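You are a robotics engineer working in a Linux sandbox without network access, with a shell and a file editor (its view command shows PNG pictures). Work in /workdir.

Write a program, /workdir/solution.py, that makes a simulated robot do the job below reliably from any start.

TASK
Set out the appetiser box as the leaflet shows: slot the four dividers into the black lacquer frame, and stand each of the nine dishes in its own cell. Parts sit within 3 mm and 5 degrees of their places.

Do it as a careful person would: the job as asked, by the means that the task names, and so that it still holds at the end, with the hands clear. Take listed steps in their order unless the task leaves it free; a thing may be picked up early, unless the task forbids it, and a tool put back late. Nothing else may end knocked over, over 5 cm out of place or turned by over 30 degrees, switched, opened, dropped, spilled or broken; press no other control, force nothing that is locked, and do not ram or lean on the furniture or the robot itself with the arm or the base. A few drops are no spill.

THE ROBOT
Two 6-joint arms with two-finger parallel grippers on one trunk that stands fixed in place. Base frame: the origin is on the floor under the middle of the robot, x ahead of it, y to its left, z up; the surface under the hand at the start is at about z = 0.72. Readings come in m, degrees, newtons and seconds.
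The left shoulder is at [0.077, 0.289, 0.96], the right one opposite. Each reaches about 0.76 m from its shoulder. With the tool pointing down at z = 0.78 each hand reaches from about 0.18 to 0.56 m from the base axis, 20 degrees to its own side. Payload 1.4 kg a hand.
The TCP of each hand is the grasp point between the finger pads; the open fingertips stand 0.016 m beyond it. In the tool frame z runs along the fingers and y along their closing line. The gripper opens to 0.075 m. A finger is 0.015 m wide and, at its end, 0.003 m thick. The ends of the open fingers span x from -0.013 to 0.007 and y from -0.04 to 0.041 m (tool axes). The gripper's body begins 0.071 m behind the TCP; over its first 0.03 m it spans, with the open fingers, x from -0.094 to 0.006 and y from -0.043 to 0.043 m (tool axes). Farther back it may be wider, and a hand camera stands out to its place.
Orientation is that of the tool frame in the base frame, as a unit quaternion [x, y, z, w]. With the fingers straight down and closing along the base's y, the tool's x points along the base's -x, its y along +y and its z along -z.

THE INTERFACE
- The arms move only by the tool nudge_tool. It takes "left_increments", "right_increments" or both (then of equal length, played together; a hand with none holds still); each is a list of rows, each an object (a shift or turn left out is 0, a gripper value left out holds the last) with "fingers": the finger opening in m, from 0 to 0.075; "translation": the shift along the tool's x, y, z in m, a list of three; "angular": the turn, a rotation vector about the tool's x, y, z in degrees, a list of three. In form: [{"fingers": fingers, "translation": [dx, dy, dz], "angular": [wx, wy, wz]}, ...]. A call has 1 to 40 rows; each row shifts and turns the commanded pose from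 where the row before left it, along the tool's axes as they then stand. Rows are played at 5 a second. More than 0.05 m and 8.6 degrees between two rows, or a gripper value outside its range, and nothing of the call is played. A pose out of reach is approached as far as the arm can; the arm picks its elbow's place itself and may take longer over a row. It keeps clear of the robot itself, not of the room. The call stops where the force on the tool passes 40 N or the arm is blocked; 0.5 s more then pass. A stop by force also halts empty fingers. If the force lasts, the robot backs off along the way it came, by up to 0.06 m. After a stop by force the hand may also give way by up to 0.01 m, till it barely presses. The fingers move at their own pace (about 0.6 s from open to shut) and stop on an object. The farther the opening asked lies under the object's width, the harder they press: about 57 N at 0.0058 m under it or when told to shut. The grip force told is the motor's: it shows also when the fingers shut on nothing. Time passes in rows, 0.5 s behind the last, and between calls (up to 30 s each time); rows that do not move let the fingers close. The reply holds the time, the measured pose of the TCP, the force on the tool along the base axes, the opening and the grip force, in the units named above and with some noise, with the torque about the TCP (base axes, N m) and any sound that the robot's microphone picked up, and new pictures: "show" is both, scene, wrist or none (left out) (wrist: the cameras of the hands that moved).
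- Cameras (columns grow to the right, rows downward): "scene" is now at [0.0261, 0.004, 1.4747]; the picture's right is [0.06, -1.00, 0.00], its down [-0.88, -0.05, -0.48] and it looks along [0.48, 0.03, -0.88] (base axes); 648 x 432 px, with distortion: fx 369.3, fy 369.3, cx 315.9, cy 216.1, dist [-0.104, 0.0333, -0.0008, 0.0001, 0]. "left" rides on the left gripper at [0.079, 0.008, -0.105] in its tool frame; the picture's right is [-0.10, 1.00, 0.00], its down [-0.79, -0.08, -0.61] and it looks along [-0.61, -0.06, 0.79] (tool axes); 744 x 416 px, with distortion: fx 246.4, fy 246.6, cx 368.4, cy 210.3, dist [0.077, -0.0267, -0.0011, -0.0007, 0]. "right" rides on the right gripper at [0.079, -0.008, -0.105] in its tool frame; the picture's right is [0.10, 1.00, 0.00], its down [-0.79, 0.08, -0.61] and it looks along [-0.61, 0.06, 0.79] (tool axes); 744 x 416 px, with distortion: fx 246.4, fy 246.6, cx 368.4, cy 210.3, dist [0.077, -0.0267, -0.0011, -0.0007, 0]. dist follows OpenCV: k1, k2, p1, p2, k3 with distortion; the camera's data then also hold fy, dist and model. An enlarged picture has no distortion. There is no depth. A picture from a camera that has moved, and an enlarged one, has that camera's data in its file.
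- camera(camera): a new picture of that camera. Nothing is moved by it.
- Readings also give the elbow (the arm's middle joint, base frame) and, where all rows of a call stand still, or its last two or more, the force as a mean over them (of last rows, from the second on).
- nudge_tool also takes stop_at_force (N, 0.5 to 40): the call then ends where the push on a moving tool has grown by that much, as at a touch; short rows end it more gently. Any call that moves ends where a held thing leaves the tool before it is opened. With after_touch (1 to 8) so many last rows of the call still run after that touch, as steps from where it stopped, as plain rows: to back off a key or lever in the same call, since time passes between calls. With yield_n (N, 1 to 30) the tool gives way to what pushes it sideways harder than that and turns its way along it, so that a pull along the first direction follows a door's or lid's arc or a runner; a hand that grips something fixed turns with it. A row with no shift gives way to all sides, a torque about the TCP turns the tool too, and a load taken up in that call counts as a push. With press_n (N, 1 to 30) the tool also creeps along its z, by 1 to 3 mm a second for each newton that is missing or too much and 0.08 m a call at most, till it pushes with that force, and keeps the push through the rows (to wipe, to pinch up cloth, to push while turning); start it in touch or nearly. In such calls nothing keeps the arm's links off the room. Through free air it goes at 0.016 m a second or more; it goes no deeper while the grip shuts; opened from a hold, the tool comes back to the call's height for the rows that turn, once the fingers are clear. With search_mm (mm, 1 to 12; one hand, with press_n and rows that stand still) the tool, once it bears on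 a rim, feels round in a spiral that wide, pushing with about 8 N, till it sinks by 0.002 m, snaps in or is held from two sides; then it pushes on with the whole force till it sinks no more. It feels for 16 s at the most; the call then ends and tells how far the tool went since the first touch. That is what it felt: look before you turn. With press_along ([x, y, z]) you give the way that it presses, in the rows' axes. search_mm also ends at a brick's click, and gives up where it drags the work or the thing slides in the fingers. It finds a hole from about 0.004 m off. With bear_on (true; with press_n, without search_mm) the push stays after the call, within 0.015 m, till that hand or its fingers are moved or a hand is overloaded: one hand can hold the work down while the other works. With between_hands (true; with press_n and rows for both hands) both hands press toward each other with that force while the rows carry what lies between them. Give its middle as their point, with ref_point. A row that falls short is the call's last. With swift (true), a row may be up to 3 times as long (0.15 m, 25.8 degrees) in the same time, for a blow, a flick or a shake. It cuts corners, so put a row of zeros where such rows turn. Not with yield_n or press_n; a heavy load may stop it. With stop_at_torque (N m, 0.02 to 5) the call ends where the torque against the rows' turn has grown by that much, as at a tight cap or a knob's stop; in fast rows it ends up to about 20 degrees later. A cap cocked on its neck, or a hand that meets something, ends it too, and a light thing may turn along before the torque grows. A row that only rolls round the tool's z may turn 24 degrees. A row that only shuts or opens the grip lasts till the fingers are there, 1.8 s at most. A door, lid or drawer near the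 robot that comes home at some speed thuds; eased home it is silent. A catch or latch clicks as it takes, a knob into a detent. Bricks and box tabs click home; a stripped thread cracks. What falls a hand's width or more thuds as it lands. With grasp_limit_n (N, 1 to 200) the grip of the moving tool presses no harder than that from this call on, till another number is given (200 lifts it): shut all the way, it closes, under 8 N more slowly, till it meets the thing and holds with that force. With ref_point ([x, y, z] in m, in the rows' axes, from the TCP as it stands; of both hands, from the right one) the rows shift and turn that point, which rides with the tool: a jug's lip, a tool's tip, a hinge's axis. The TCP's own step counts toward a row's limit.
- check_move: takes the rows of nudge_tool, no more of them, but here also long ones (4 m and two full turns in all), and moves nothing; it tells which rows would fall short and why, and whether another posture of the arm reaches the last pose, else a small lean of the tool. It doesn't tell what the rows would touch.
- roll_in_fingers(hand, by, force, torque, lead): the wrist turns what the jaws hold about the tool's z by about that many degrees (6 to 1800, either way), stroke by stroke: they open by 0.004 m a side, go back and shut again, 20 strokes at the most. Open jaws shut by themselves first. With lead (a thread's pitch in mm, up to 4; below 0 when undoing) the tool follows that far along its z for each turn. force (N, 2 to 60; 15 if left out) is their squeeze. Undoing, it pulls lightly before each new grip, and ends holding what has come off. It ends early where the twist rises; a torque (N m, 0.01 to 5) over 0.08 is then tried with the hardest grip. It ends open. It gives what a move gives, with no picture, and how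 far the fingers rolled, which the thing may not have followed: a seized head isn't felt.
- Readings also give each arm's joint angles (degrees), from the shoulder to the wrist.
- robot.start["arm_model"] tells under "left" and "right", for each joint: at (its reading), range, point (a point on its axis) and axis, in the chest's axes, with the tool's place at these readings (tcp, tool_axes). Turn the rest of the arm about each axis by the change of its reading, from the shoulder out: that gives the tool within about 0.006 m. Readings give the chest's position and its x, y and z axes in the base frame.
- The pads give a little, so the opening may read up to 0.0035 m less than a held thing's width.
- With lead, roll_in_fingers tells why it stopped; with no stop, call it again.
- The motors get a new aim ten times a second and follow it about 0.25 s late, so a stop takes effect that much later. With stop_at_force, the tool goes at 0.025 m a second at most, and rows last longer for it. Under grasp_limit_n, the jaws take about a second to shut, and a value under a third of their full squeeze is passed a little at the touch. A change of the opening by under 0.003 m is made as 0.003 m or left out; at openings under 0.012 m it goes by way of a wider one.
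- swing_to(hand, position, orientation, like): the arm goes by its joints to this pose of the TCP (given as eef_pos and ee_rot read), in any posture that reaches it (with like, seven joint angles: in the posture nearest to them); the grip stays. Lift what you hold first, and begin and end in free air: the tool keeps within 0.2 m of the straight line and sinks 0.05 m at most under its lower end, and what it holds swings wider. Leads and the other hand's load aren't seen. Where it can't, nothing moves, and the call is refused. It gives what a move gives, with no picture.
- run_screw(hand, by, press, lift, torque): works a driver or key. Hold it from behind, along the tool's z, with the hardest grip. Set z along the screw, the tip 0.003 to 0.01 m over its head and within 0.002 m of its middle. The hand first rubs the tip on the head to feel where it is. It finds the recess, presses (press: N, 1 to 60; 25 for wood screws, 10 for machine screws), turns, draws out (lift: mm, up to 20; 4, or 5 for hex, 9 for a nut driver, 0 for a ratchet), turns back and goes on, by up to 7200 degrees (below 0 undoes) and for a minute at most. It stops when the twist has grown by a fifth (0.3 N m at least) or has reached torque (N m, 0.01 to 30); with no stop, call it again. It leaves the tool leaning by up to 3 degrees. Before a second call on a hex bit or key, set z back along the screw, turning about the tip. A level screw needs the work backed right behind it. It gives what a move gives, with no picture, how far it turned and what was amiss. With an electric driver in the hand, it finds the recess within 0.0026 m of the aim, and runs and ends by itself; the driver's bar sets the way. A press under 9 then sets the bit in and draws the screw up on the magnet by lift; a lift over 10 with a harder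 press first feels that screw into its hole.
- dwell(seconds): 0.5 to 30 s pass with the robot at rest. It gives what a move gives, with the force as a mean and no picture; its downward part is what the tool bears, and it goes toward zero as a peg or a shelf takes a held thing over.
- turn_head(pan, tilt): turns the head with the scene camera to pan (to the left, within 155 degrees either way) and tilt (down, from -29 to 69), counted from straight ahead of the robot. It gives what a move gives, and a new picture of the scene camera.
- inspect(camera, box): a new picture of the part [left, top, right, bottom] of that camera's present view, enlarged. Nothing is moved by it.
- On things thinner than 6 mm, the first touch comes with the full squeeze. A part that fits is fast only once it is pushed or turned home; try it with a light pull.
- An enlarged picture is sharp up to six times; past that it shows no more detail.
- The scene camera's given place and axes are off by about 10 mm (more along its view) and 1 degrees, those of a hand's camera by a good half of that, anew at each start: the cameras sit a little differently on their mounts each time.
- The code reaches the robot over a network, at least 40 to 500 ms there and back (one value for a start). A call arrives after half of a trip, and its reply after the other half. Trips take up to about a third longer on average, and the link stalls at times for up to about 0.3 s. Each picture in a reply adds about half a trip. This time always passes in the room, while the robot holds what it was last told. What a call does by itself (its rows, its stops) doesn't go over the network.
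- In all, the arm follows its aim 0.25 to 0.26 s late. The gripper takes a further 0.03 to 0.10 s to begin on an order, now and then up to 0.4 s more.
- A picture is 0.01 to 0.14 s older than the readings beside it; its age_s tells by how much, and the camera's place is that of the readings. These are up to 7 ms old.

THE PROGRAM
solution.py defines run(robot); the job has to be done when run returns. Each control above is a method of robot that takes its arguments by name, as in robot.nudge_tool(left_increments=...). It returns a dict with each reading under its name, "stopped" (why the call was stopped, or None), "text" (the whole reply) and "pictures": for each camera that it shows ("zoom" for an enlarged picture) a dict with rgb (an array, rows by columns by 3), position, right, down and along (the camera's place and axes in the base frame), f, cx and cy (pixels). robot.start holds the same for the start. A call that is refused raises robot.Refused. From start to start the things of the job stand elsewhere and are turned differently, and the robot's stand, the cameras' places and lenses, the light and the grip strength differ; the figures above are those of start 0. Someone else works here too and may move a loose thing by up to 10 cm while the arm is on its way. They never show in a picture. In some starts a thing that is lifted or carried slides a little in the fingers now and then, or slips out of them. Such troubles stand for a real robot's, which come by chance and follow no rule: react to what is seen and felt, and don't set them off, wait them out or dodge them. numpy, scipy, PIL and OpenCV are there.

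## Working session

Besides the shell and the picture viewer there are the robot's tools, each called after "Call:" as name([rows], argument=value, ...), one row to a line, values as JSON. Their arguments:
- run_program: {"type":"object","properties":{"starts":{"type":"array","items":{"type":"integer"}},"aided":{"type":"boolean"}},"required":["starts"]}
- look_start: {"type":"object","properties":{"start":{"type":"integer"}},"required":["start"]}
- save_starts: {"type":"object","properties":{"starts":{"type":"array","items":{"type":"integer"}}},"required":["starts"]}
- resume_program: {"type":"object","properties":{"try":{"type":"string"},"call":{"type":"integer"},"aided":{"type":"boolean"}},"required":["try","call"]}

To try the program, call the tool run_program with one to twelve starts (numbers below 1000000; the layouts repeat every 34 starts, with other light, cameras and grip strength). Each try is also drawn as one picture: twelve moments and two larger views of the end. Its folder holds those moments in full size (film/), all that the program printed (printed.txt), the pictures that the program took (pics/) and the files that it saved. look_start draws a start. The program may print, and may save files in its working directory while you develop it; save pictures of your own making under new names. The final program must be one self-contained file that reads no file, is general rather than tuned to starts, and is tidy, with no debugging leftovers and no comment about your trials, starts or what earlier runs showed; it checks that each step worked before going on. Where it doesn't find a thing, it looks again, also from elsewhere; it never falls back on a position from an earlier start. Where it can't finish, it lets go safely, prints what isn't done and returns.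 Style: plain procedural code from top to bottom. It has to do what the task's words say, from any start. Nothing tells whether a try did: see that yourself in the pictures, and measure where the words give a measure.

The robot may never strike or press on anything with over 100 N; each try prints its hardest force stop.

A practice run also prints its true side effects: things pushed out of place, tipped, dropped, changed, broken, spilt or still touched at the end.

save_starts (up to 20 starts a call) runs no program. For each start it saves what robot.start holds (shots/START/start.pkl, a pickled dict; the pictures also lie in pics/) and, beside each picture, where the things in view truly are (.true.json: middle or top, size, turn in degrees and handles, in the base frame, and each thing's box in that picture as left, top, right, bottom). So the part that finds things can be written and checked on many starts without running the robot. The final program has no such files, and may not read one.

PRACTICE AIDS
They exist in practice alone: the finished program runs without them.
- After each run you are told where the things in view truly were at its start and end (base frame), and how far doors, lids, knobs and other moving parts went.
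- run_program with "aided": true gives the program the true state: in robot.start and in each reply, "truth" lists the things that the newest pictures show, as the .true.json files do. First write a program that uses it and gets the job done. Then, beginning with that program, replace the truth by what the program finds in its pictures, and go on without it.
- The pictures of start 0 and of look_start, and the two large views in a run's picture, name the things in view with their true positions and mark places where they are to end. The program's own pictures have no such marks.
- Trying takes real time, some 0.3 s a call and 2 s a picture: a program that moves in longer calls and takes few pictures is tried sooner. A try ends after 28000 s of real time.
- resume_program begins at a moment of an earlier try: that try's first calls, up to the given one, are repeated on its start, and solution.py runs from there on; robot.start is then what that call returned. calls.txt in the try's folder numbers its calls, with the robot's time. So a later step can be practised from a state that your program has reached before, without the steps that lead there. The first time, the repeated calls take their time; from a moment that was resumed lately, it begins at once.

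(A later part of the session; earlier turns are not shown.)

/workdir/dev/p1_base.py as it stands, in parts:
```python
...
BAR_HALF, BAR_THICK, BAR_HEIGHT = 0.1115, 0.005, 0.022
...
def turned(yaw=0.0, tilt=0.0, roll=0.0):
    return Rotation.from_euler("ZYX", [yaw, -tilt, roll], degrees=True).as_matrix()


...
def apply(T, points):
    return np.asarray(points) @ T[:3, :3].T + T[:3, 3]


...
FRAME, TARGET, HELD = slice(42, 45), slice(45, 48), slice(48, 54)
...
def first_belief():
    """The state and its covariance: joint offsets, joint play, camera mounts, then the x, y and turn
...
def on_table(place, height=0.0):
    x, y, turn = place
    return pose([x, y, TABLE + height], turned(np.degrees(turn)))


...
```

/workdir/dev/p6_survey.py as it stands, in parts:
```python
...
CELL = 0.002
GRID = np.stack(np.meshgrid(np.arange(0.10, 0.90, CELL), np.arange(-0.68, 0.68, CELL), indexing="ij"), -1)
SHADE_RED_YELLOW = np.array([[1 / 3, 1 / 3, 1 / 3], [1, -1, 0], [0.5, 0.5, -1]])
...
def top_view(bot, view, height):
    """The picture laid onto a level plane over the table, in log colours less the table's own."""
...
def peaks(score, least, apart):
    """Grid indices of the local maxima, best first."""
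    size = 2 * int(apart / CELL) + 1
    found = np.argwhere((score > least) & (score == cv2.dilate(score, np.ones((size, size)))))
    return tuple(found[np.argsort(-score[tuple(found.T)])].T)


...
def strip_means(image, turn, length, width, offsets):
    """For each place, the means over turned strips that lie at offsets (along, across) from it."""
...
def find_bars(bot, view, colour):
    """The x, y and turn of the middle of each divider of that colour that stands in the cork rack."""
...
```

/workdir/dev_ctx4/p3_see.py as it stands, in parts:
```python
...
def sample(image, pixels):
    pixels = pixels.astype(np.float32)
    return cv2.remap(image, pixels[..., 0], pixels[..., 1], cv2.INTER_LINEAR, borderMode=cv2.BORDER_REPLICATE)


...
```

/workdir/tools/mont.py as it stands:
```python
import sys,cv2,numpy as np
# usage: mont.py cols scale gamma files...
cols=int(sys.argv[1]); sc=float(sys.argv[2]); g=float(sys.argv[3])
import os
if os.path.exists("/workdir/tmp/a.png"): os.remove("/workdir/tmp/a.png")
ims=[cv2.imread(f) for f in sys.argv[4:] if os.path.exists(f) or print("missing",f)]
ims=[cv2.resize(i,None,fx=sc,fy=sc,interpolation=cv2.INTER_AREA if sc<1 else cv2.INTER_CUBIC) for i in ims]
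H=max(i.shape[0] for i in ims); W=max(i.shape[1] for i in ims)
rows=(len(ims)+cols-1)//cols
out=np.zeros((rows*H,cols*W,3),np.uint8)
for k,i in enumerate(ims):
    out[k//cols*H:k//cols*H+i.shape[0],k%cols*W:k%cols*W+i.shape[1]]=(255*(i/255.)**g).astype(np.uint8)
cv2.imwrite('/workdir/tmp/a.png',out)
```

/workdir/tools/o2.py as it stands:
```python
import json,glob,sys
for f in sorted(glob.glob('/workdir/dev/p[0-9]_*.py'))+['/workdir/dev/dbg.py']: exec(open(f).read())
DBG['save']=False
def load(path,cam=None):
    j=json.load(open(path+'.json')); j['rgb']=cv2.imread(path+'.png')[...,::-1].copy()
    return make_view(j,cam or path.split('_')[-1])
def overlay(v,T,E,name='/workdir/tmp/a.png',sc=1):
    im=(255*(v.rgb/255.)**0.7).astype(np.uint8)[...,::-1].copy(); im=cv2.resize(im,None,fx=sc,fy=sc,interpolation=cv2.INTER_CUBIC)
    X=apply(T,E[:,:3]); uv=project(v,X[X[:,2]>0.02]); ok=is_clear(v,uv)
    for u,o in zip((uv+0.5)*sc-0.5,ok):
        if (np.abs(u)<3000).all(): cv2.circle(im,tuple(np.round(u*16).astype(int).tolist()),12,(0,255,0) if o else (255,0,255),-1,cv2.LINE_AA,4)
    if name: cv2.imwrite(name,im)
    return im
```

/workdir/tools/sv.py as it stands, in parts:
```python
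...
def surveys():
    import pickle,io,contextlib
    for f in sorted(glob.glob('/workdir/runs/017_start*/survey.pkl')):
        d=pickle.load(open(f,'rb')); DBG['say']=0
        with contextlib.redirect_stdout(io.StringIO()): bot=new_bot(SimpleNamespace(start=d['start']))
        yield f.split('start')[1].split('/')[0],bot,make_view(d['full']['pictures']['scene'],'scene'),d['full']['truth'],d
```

```bash
cd /workdir && grep -n -m1 -B14 -A22 "not in the fingers" runs/024_start36/log.txt | cut -c1-330; echo; grep -n -m1 -B12 -A12 "not where it was" runs/024_start34/log.txt | cut -c1-200
```

```text
117-   [45] frame_s found=844 share=0.75 surprise=0.8/0.7
118-   survey scene (0, 58) 9 [0, 2] [ 0.4442 -0.0283  0.0724]
119-== bar ('pale', 0, -0.03667) [ 0.4442 -0.0283  0.0724]
120-      #112 225.3s r ['travel', 'watch_frame'] 1 p=[0.2228, -0.4539, 0.9995] w=0.075 g=0.1 F=[-0.2, 0.2, -1.3]  TEXT right joints allow a turn about the tool's z of: [150.0, -100.0]
121-      #113 229.9s r ['travel', 'watch_frame'] 19 p=[0.3494, -0.2433, 0.9456] w=0.075 g=0.1 F=[-0.5, 0.2, 0.6]  TEXT right joints allow a turn about the tool's z of: [190.0, -50.0]
122-   [46] frame_r found=433 share=0.80 surprise=2.6/1.4
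123-      #115 231.8s l ['travel', 'take_bar'] 1 p=[0.2253, 0.4495, 1.0007] w=0.0746 g=0.1 F=[0.7, 0.6, 1.2]  TEXT left joints allow a turn about the tool's z of: [100.0, -150.0]
124-      #116 234.7s l ['travel', 'take_bar'] 10 p=[0.3228, 0.1409, 0.8233] w=0.0397 g=0.1 F=[0.0, -0.3, 0.4]  TEXT left joints allow a turn about the tool's z of: [150.0, -90.0]
125-      #117 236.5s l ['take_bar', 'set_bar'] 5 p=[0.323, 0.1405, 0.7823] w=0.0397 g=0.0 F=[0.3, -0.9, 1.5]  TEXT left joints allow a turn about the tool's z of: [150.0, -90.0]
126-   [47] racked_bar_l found=230 share=0.86 surprise=1.0/1.0
127-      #120 239.4s l ['take_bar', 'set_bar'] 4 p=[0.329, 0.1384, 0.7519] w=0.0397 g=0.2 F=[-1.3, 0.3, 1.2]  TEXT left joints allow a turn about the tool's z of: [150.0, -90.0]
128-   [48] racked_bar_l found=188 share=0.88 surprise=0.6/0.6
129-      #123 242.0s l ['grip', 'close_on_bar'] 1 p=[0.3293, 0.1393, 0.7518] w=0.0041 g=49.8 F=[-0.2, 0.4, 0.8]  TEXT left joints allow a turn about the tool's z of: [150.0, -90.0]
130-      #124 244.2s l ['take_bar', 'set_bar'] 8 p=[0.328, 0.1383, 0.8046] w=0.0 g=38.4 F=[-0.5, 0.9, -1.4] STOP stopped in row 7 (left hand): the held thing left the tool; the commanded pose is now the measured one TEXT left joints allow a turn about the tool's z of: [150.0, -90.0] stopped in row 7 (left hand): the held thing 
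131:PRINT Setback: the divider is not in the fingers
132-      #125 245.5s l ['grip', 'back_off'] 1 p=[0.3279, 0.1386, 0.8041] w=0.024 g=0.1 F=[0.3, 0.0, 0.2]  TEXT left joints allow a turn about the tool's z of: [150.0, -90.0]
133-      #126 246.9s l ['back_off', 'run'] 3 p=[0.3272, 0.1393, 0.8307] w=0.024 g=0.1 F=[-0.1, -0.3, -1.9]  TEXT left joints allow a turn about the tool's z of: [150.0, -90.0]
134-      #127 247.9s r ['grip', 'back_off'] 1 p=[0.3493, -0.2434, 0.9456] w=0.075 g=0.0 F=[-0.4, -0.2, -0.4]  TEXT right joints allow a turn about the tool's z of: [190.0, -50.0]
135-      #128 249.0s r ['back_off', 'run'] 1 p=[0.3485, -0.2431, 0.9457] w=0.075 g=0.1 F=[-0.4, -0.3, -0.2]  TEXT right joints allow a turn about the tool's z of: [190.0, -60.0]
136-      #129 250.0s l ['travel', 'park'] 1 p=[0.327, 0.1393, 0.8315] w=0.024 g=0.0 F=[0.9, 0.4, -1.7]  TEXT left joints allow a turn about the tool's z of: [150.0, -90.0]
137-      #130 252.9s l ['travel', 'park'] 10 p=[0.2269, 0.4513, 1.001] w=0.075 g=0.1 F=[-1.5, 0.3, -1.0]  TEXT left joints allow a turn about the tool's z of: [100.0, -150.0]
138-      #131 253.9s r ['travel', 'park'] 1 p=[0.3481, -0.2425, 0.9459] w=0.075 g=0.0 F=[-1.8, -0.5, -1.2]  TEXT right joints allow a turn about the tool's z of: [190.0, -60.0]
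139-      #132 258.3s r ['travel', 'park'] 18 p=[0.2219, -0.4522, 1.0018] w=0.075 g=0.0 F=[-1.5, 1.1, -0.3]  TEXT right joints allow a turn about the tool's z of: [150.0, -100.0]
140-   [49] frame_s found=849 share=0.76 surprise=0.3/0.3
141-   survey scene (0, 58) 9 [0, 2] [ 0.4441 -0.0282  0.073 ]
142-== bar ('pale', 0, -0.03667) [ 0.4441 -0.0282  0.073 ]
143-      #135 263.6s r ['travel', 'watch_frame'] 1 p=[0.2209, -0.4509, 1.0034] w=0.075 g=0.0 F=[-1.0, 0.2, -0.9]  TEXT right joints allow a turn about the tool's z of: [150.0, -100.0]
144-      #136 268.2s r ['travel', 'watch_frame'] 19 p=[0.3471, -0.2435, 0.9454] w=0.075 g=0.0 F=[-1.5, -0.3, -1.2]  TEXT right joints allow a turn about the tool's z of: [190.0, -50.0]
145-   [50] frame_r found=451 share=0.75 surprise=2.1/1.1
146-      #138 270.1s l ['travel', 'take_bar'] 1 p=[0.2269, 0.4516, 1.001] w=0.075 g=0.1 F=[-0.8, 0.2, 0.3]  TEXT left joints allow a turn about the tool's z of: [100.0, -150.0]
147-      #139 273.0s l ['travel', 'take_bar'] 10 p=[0.3221, 0.1333, 0.8235] w=0.04 g=0.0 F=[-0.6, 0.5, 0.5]  TEXT left joints allow a turn about the tool's z of: [160.0, -90.0]
148-      #140 274.8s l ['take_bar', 'set_bar'] 5 p=[0.323, 0.133, 0.7833] w=0.04 g=0.0 F=[1.6, -0.2, 0.7]  TEXT left joints allow a turn about the tool's z of: [160.0, -90.0]
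149-   [51] racked_bar_l found=131 share=0.46 surprise=0.8/0.8
150-PRINT Setback: the pale divider is not where it was
151-      #143 277.9s l ['grip', 'back_off'] 1 p=[0.323, 0.1334, 0.7825] w=0.051 g=0.0 F=[0.2, 0.9, 0.8]  TEXT left joints allow a turn about the tool's z of: [160.0, -90.0]
152-      #144 280.0s l ['back_off', 'run'] 6 p=[0.3223, 0.1338, 0.8317] w=0.051 g=0.1 F=[-0.2, 0.0, -1.6]  TEXT left joints allow a turn about the tool's z of: [150.0, -90.0]
153-      #145 281.1s r ['grip', 'back_off'] 1 p=[0.3476, -0.2429, 0.9456] w=0.075 g=0.0 F=[-1.8, -0.3, -0.9]  TEXT right joints allow a turn about the tool's z of: [190.0, -50.0]

272-      #242 445.9s r ['travel', 'park'] 1 p=[0.3537, -0.2229, 0.945] w=0.0751 g=0.1 F=[-1.8, 0.1, -0.2]  TEXT right joints allow a turn about the tool's z of: [180.0, -60.0]
273-      #243 450.3s r ['travel', 'park'] 18 p=[0.2244, -0.4568, 1.0008] w=0.0751 g=0.0 F=[-1.1, 1.6, -1.9]  TEXT right joints allow a turn about the tool's z of: [140.0, -100.0]
274-   [90] frame_s found=911 share=0.72 surprise=0.6/0.5
275-   survey scene (0, 58) 9 [0, 2] [0.4446 0.     0.0186]
276-== bar ('pale', 0, 0.03667) [0.4446 0.     0.0186]
277-      #246 455.2s r ['travel', 'watch_frame'] 1 p=[0.2257, -0.4552, 1.0004] w=0.0751 g=0.2 F=[-0.4, -0.4, -0.3]  TEXT right joints allow a turn about the tool's z of: [140.0, -100.0]
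278-      #247 459.5s r ['travel', 'watch_frame'] 18 p=[0.3545, -0.2203, 0.9441] w=0.0751 g=0.0 F=[-2.5, 0.3, -0.7]  TEXT right joints allow a turn about the tool's z of: [180.0, -60.0]
279-   [91] frame_r found=483 share=0.79 surprise=2.3/1.1
280-      #249 461.2s l ['travel', 'take_bar'] 1 p=[0.2359, 0.4507, 0.9988] w=0.0748 g=0.1 F=[-0.3, -0.6, 0.6]  TEXT left joints allow a turn about the tool's z of: [100.0, -140.0]
281-      #250 463.7s l ['travel', 'take_bar'] 8 p=[0.3692, 0.2739, 0.8241] w=0.0397 g=0.0 F=[-0.7, 0.0, 1.3]  TEXT left joints allow a turn about the tool's z of: [130.0, -120.0]
282-      #251 465.4s l ['take_bar', 'set_bar'] 5 p=[0.3674, 0.2734, 0.7832] w=0.0397 g=0.0 F=[-0.2, 0.3, 1.4]  TEXT left joints allow a turn about the tool's z of: [130.0, -120.0]
283-   [92] racked_bar_l found=119 share=0.45 surprise=1.7/1.7
284:PRINT Setback: the pale divider is not where it was
285-      #254 468.1s l ['grip', 'back_off'] 1 p=[0.3674, 0.2733, 0.7832] w=0.0508 g=0.1 F=[0.1, 0.2, 1.3]  TEXT left joints allow a turn about the tool's z of: [130.0, -120.0]
286-      #255 470.0s l ['back_off', 'run'] 6 p=[0.3667, 0.2735, 0.8324] w=0.0508 g=0.1 F=[-1.0, 0.2, -0.5]  TEXT left joints allow a turn about the tool's z of: [130.0, -120.0]
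287-      #256 471.0s r ['grip', 'back_off'] 1 p=[0.3545, -0.2203, 0.9441] w=0.0751 g=0.1 F=[-1.4, -1.7, -1.0]  TEXT right joints allow a turn about the tool's z of: [180.0, -60.0]
288-      #257 471.9s r ['back_off', 'run'] 1 p=[0.3548, -0.2213, 0.9435] w=0.0751 g=0.1 F=[-0.7, -0.4, 0.1]  TEXT right joints allow a turn about the tool's z of: [180.0, -60.0]
289-      #258 472.9s l ['travel', 'park'] 1 p=[0.3667, 0.2735, 0.8324] w=0.0508 g=0.0 F=[-0.2, -0.1, -0.9]  TEXT left joints allow a turn about the tool's z of: [130.0, -120.0]
290-      #259 475.2s l ['travel', 'park'] 8 p=[0.2386, 0.4478, 0.9995] w=0.0748 g=0.0 F=[0.2, -0.1, -0.8]  TEXT left joints allow a turn about the tool's z of: [100.0, -140.0]
291-      #260 476.1s r ['travel', 'park'] 1 p=[0.3548, -0.2214, 0.9437] w=0.0751 g=0.2 F=[0.8, 0.9, 0.5]  TEXT right joints allow a turn about the tool's z of: [180.0, -70.0]
292-      #261 480.5s r ['travel', 'park'] 18 p=[0.2204, -0.4603, 1.0025] w=0.0751 g=0.0 F=[-2.0, 0.3, -0.8]  TEXT right joints allow a turn about the tool's z of: [140.0, -100.0]
293-   [93] frame_s found=913 share=0.72 surprise=0.4/0.4
294-   survey scene (0, 58) 9 [0, 2] [0.4447 0.0001 0.0189]
295-== bar ('pale', 0, 0.03667) [0.4447 0.0001 0.0189]
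296-      #264 485.5s r ['travel', 'watch_frame'] 1 p=[0.2186, -0.4614, 1.0026] w=0.0751 g=0.0 F=[1.8, -1.1, 0.6]  TEXT right joints allow a turn about the tool's z of: [150.0, -100.0]
```

```bash
cd /workdir && python3 tools/mont.py 2 1 1 runs/024_start36/d051*0.jpg runs/024_start36/d051*1.jpg runs/024_start34/d092*1.jpg runs/024_start34/d092*0.jpg runs/024_start34/d090*0.jpg runs/024_start36/d049*0.jpg; ls runs/024_start34/pics | head -5;  ls runs/024_start34/pics | wc -l
```

```text
000_left.json
000_left.png
000_right.json
000_right.png
000_scene.json
360
```

View /workdir/tmp/a.png

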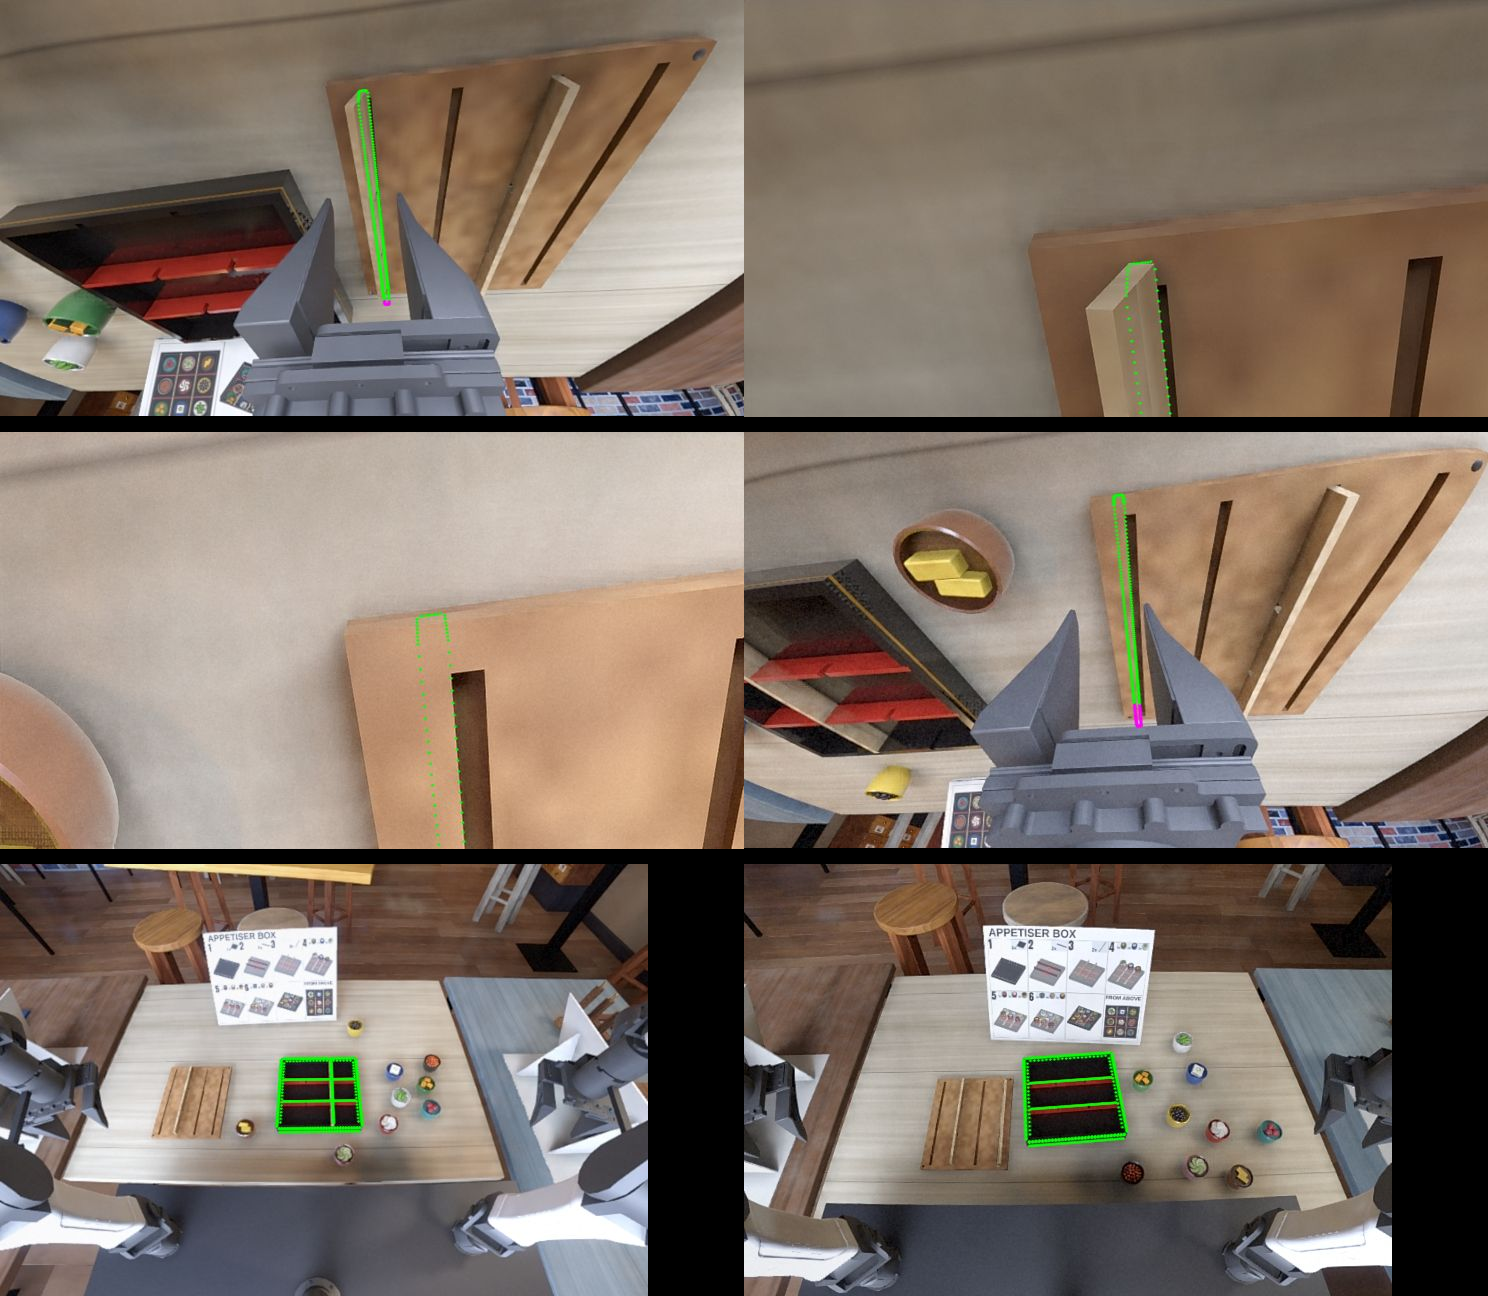

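```bash
cd /workdir && cat tools/sv.py | head -40; cat > tmp/t2.py <<'EOF'
exec(open('/workdir/tools/o2.py').read())
def fakebot():
    state,cov=first_belief(); return SimpleNamespace(state=state,cov=cov)
for d in ('024_start34','024_start36','023_start42'):
    fs=sorted(glob.glob(f'/workdir/runs/{d}/pics/*_scene.json')); 
    for f in fs[-1:]:
        v=load(f[:-5]); bot=fakebot(); bot.state[FRAME]=[2,2,0]
        c=top_view(bot,v,BAR_HEIGHT)[0]
        for b in find_bars(bot,v,'pale'):
            P=apply(on_table(b),np.array([[[x,y,0] for x in np.linspace(-0.1,0.1,50)] for y in np.arange(-0.016,0.0161,0.004)]))
            px=((P[...,:2]-GRID[0,0])/CELL)[...,::-1]
            m=np.median(sample(np.float32(c),px)@SHADE_RED_YELLOW.T,1)
            print(d,b); print(m.T.round(2))
EOF
python3 tmp/t2.py
```

```text
exec(open('/workdir/tools/o2.py').read())
sys.path.insert(0,'/workdir/tools'); from lay import layout
NAMES=['edamame','tofu','pumpkin','black bean','radish','roe','omelette','cucumber','plum']
def shot(n):
    import pickle
    s=pickle.load(open(f'/workdir/shots/{n}/start.pkl','rb'))
    DBG['say']=0
    import io,contextlib
    with contextlib.redirect_stdout(io.StringIO()): bot=new_bot(SimpleNamespace(start=s))
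    vs={c:make_view(s['pictures'][c],c) for c in ('scene','left','right')}
    for c in SIDE: hide_grippers(bot,vs[c])
    return bot,vs,layout(n)
def surveys():
    import pickle,io,contextlib
    for f in sorted(glob.glob('/workdir/runs/017_start*/survey.pkl')):
        d=pickle.load(open(f,'rb')); DBG['say']=0
        with contextlib.redirect_stdout(io.StringIO()): bot=new_bot(SimpleNamespace(start=d['start']))
        yield f.split('start')[1].split('/')[0],bot,make_view(d['full']['pictures']['scene'],'scene'),d['full']['truth'],d
024_start34 [0.424 0.394 0.   ]
[[-0.7  -0.88 -0.99 -0.39 -0.   -0.23 -0.32 -0.29 -0.27]
 [ 0.29  0.32  0.31  0.16  0.1   0.17  0.23  0.23  0.23]
 [ 0.47  0.53  0.57  0.27  0.16  0.29  0.36  0.37  0.38]]
024_start34 [0.42  0.274 0.   ]
[[-0.51 -0.73 -0.37 -0.38 -0.37 -0.36 -0.9  -0.97 -0.36]
 [ 0.1   0.23  0.22  0.24  0.24  0.22  0.33  0.35  0.22]
 [ 0.12  0.33  0.33  0.37  0.38  0.33  0.54  0.56  0.33]]
024_start34 [ 0.408  -0.048   0.0349]
[[-2.2  -2.23 -2.27 -1.79 -0.49 -0.26 -1.03 -2.08 -2.18]
 [ 0.32  0.29  0.34  0.35  0.15  0.08  0.15  0.3   0.24]
 [ 0.09  0.09  0.24  0.34  0.2   0.14  0.22  0.27  0.07]]
024_start36 [0.38  0.248 0.   ]
[[-0.75 -0.75 -0.88 -0.76 -0.05 -0.42 -0.54 -0.5  -0.46]
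 [ 0.31  0.3   0.29  0.23  0.09  0.19  0.26  0.27  0.27]
 [ 0.49  0.48  0.5   0.44  0.16  0.34  0.44  0.43  0.44]]
024_start36 [0.38  0.138 0.   ]
[[-0.8  -0.84 -0.91 -0.53 -0.11 -0.41 -0.56 -0.5  -0.5 ]
 [ 0.28  0.32  0.32  0.2   0.1   0.16  0.23  0.25  0.26]
 [ 0.4   0.46  0.49  0.34  0.19  0.31  0.39  0.41  0.42]]
023_start42 [0.542 0.308 0.   ]
[[-0.41 -0.45 -0.64 -0.57  0.05 -0.17 -0.38 -0.34 -0.31]
 [ 0.22  0.21  0.22  0.17  0.08  0.15  0.23  0.23  0.23]
 [ 0.39  0.37  0.41  0.34  0.15  0.26  0.39  0.4   0.4 ]]
023_start42 [ 0.422  -0.062  -0.0349]
[[-2.32 -2.36 -2.39 -2.5  -1.27 -0.42 -1.48 -2.43 -2.41]
 [ 0.25  0.21  0.21  0.32  0.2   0.1   0.3   0.33  0.23]
 [ 0.1   0.1   0.12  0.29  0.28  0.15  0.35  0.24  0.11]]
```

```bash
cd /workdir && cat > tmp/t3.py <<'EOF'
exec(open('/workdir/tools/sv.py').read())
def scores(bot,view,colour,mixes):
    colours = top_view(bot, view, BAR_HEIGHT)[0] @ SHADE_RED_YELLOW.T
    turns, scores, beside = np.arange(-12, 13, 4), [], [(0, 0), (0, 0.012), (0, -0.012)]
    for turn in turns:
        ridge=1.0
        for mix in mixes:
            line, left, right = strip_means(colours @ mix, turn, 0.02, 0.004, beside)
            ridge = np.minimum(ridge,np.clip(line - np.maximum(left, right), 0, 1))
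        whole, = strip_means(ridge, turn, 2 * BAR_HALF, 0.002, [(0, 0)])
        ahead, behind = strip_means(ridge, turn, 0.03, 0.002, [(BAR_HALF + 0.02, 0), (-BAR_HALF - 0.02, 0)])
        scores.append(whole - 0.25 * (ahead + behind))
    score, turn, bars = np.max(scores, 0), turns[np.argmax(scores, 0)], []
    for spot in zip(*peaks(score, 0.25, 0.02)):
        if all(np.abs((GRID[spot] - bar[:2]) @ turned(turn[spot])[:2, :2] / [0.22, 0.03]).max() > 1 for bar in bars):
            bars.append(np.r_[GRID[spot], np.radians(turn[spot]),score[spot]])
    return bars
M={'pale':[(5,0,0),(0,-6,-3)],'red':[(0,4,-2)]}
for n,bot,v,tr,d in surveys():
    out=[]
    for c in M:
        T=[t['centre'] for t in tr if c+' divider' in t['name']]
        B=scores(bot,v,c,M[c])
        good=[b[3] for b in B if min(abs(b[0]-t[0])/2+abs(b[1]-t[1]) for t in T)<0.035]; bad=[b for b in B if min(abs(b[0]-t[0])/2+abs(b[1]-t[1]) for t in T)>=0.035]
        out+=[c,np.round(good,2),[np.round(b,2).tolist() for b in bad[:2]]]
    print(n,*out)
for d in ('024_start34','024_start36','023_start42'):
    f=sorted(glob.glob(f'/workdir/runs/{d}/pics/*_scene.json'))[-1]
    print(d,[np.round(b,2).tolist() for b in scores(bot,load(f[:-5]),'pale',M['pale'])])
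EOF
python3 tmp/t3.py; ls runs | cut -c1-3 | uniq -c | tail -12
```

```text
101 pale [0.98 0.98] [[0.89, -0.17, 0.0, 0.37], [0.44, 0.31, 0.0, 0.31]] red [0.98 0.97] [[0.7, -0.55, 0.0, 0.4], [0.31, -0.55, 0.0, 0.38]]
68 pale [0.99 0.97] [[0.43, 0.34, 0.0, 0.31], [0.88, -0.08, 0.0, 0.26]] red [0.98 0.97] [[0.3, -0.51, 0.0, 0.44], [0.66, -0.51, 0.0, 0.27]]
73 pale [0.98 0.97] [[0.88, -0.12, -0.14, 0.26]] red [0.99 0.98] [[0.61, 0.67, 0.07, 0.53], [0.86, 0.68, 0.0, 0.4]]
76 pale [0.98 0.97 0.29] [] red [0.96 0.93] [[0.77, -0.6, 0.0, 0.44], [0.4, -0.6, 0.0, 0.31]]
80 pale [0.96 0.94] [] red [0.94 0.93] [[0.3, -0.6, -0.07, 0.44], [0.54, -0.61, -0.07, 0.32]]
81 pale [0.98 0.98] [[0.9, 0.02, 0.0, 0.35], [0.51, 0.36, 0.0, 0.31]] red [0.98 0.97] [[0.38, -0.49, 0.0, 0.31], [0.64, -0.11, -0.07, 0.31]]
87 pale [0.4] [[0.53, 0.35, 0.0, 0.94], [0.53, 0.25, 0.0, 0.78]] red [] [[0.53, 0.4, 0.0, 0.98], [0.53, 0.3, 0.0, 0.97]]
89 pale [0.96 0.96 0.27] [[0.33, 0.67, 0.0, 0.68], [0.82, 0.25, 0.0, 0.26]] red [0.96 0.96] [[0.72, -0.64, 0.0, 0.45], [0.3, -0.64, 0.0, 0.38]]
92 pale [0.98 0.97] [[0.55, 0.26, 0.0, 0.33]] red [0.98 0.97] [[0.77, -0.6, 0.0, 0.37], [0.51, -0.41, -0.14, 0.34]]
93 pale [] [[0.46, 0.42, 0.0, 0.98], [0.46, 0.32, 0.0, 0.96]] red [] [[0.46, 0.36, 0.0, 0.98], [0.46, 0.47, 0.0, 0.98]]
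95 pale [0.96 0.95] [] red [0.92 0.92] [[0.89, 0.67, 0.0, 0.35], [0.37, -0.56, 0.0, 0.32]]
98 pale [0.99 0.98] [[0.5, 0.68, 0.07, 0.63]] red [0.98 0.97] [[0.37, -0.61, 0.0, 0.32]]
024_start34 [[0.43, 0.39, 0.0, 0.92], [0.47, -0.04, 0.0, 0.59]]
024_start36 [[0.38, 0.25, 0.0, 0.98], [0.38, 0.14, 0.0, 0.97]]
023_start42 [[0.55, 0.31, 0.0, 0.97], [0.4, -0.06, 0.0, 0.51]]
      2 013
      2 014
      1 015
      1 016
     12 017
      2 018
      4 019
      2 020
      6 021
      1 022
      4 023
      3 024
```

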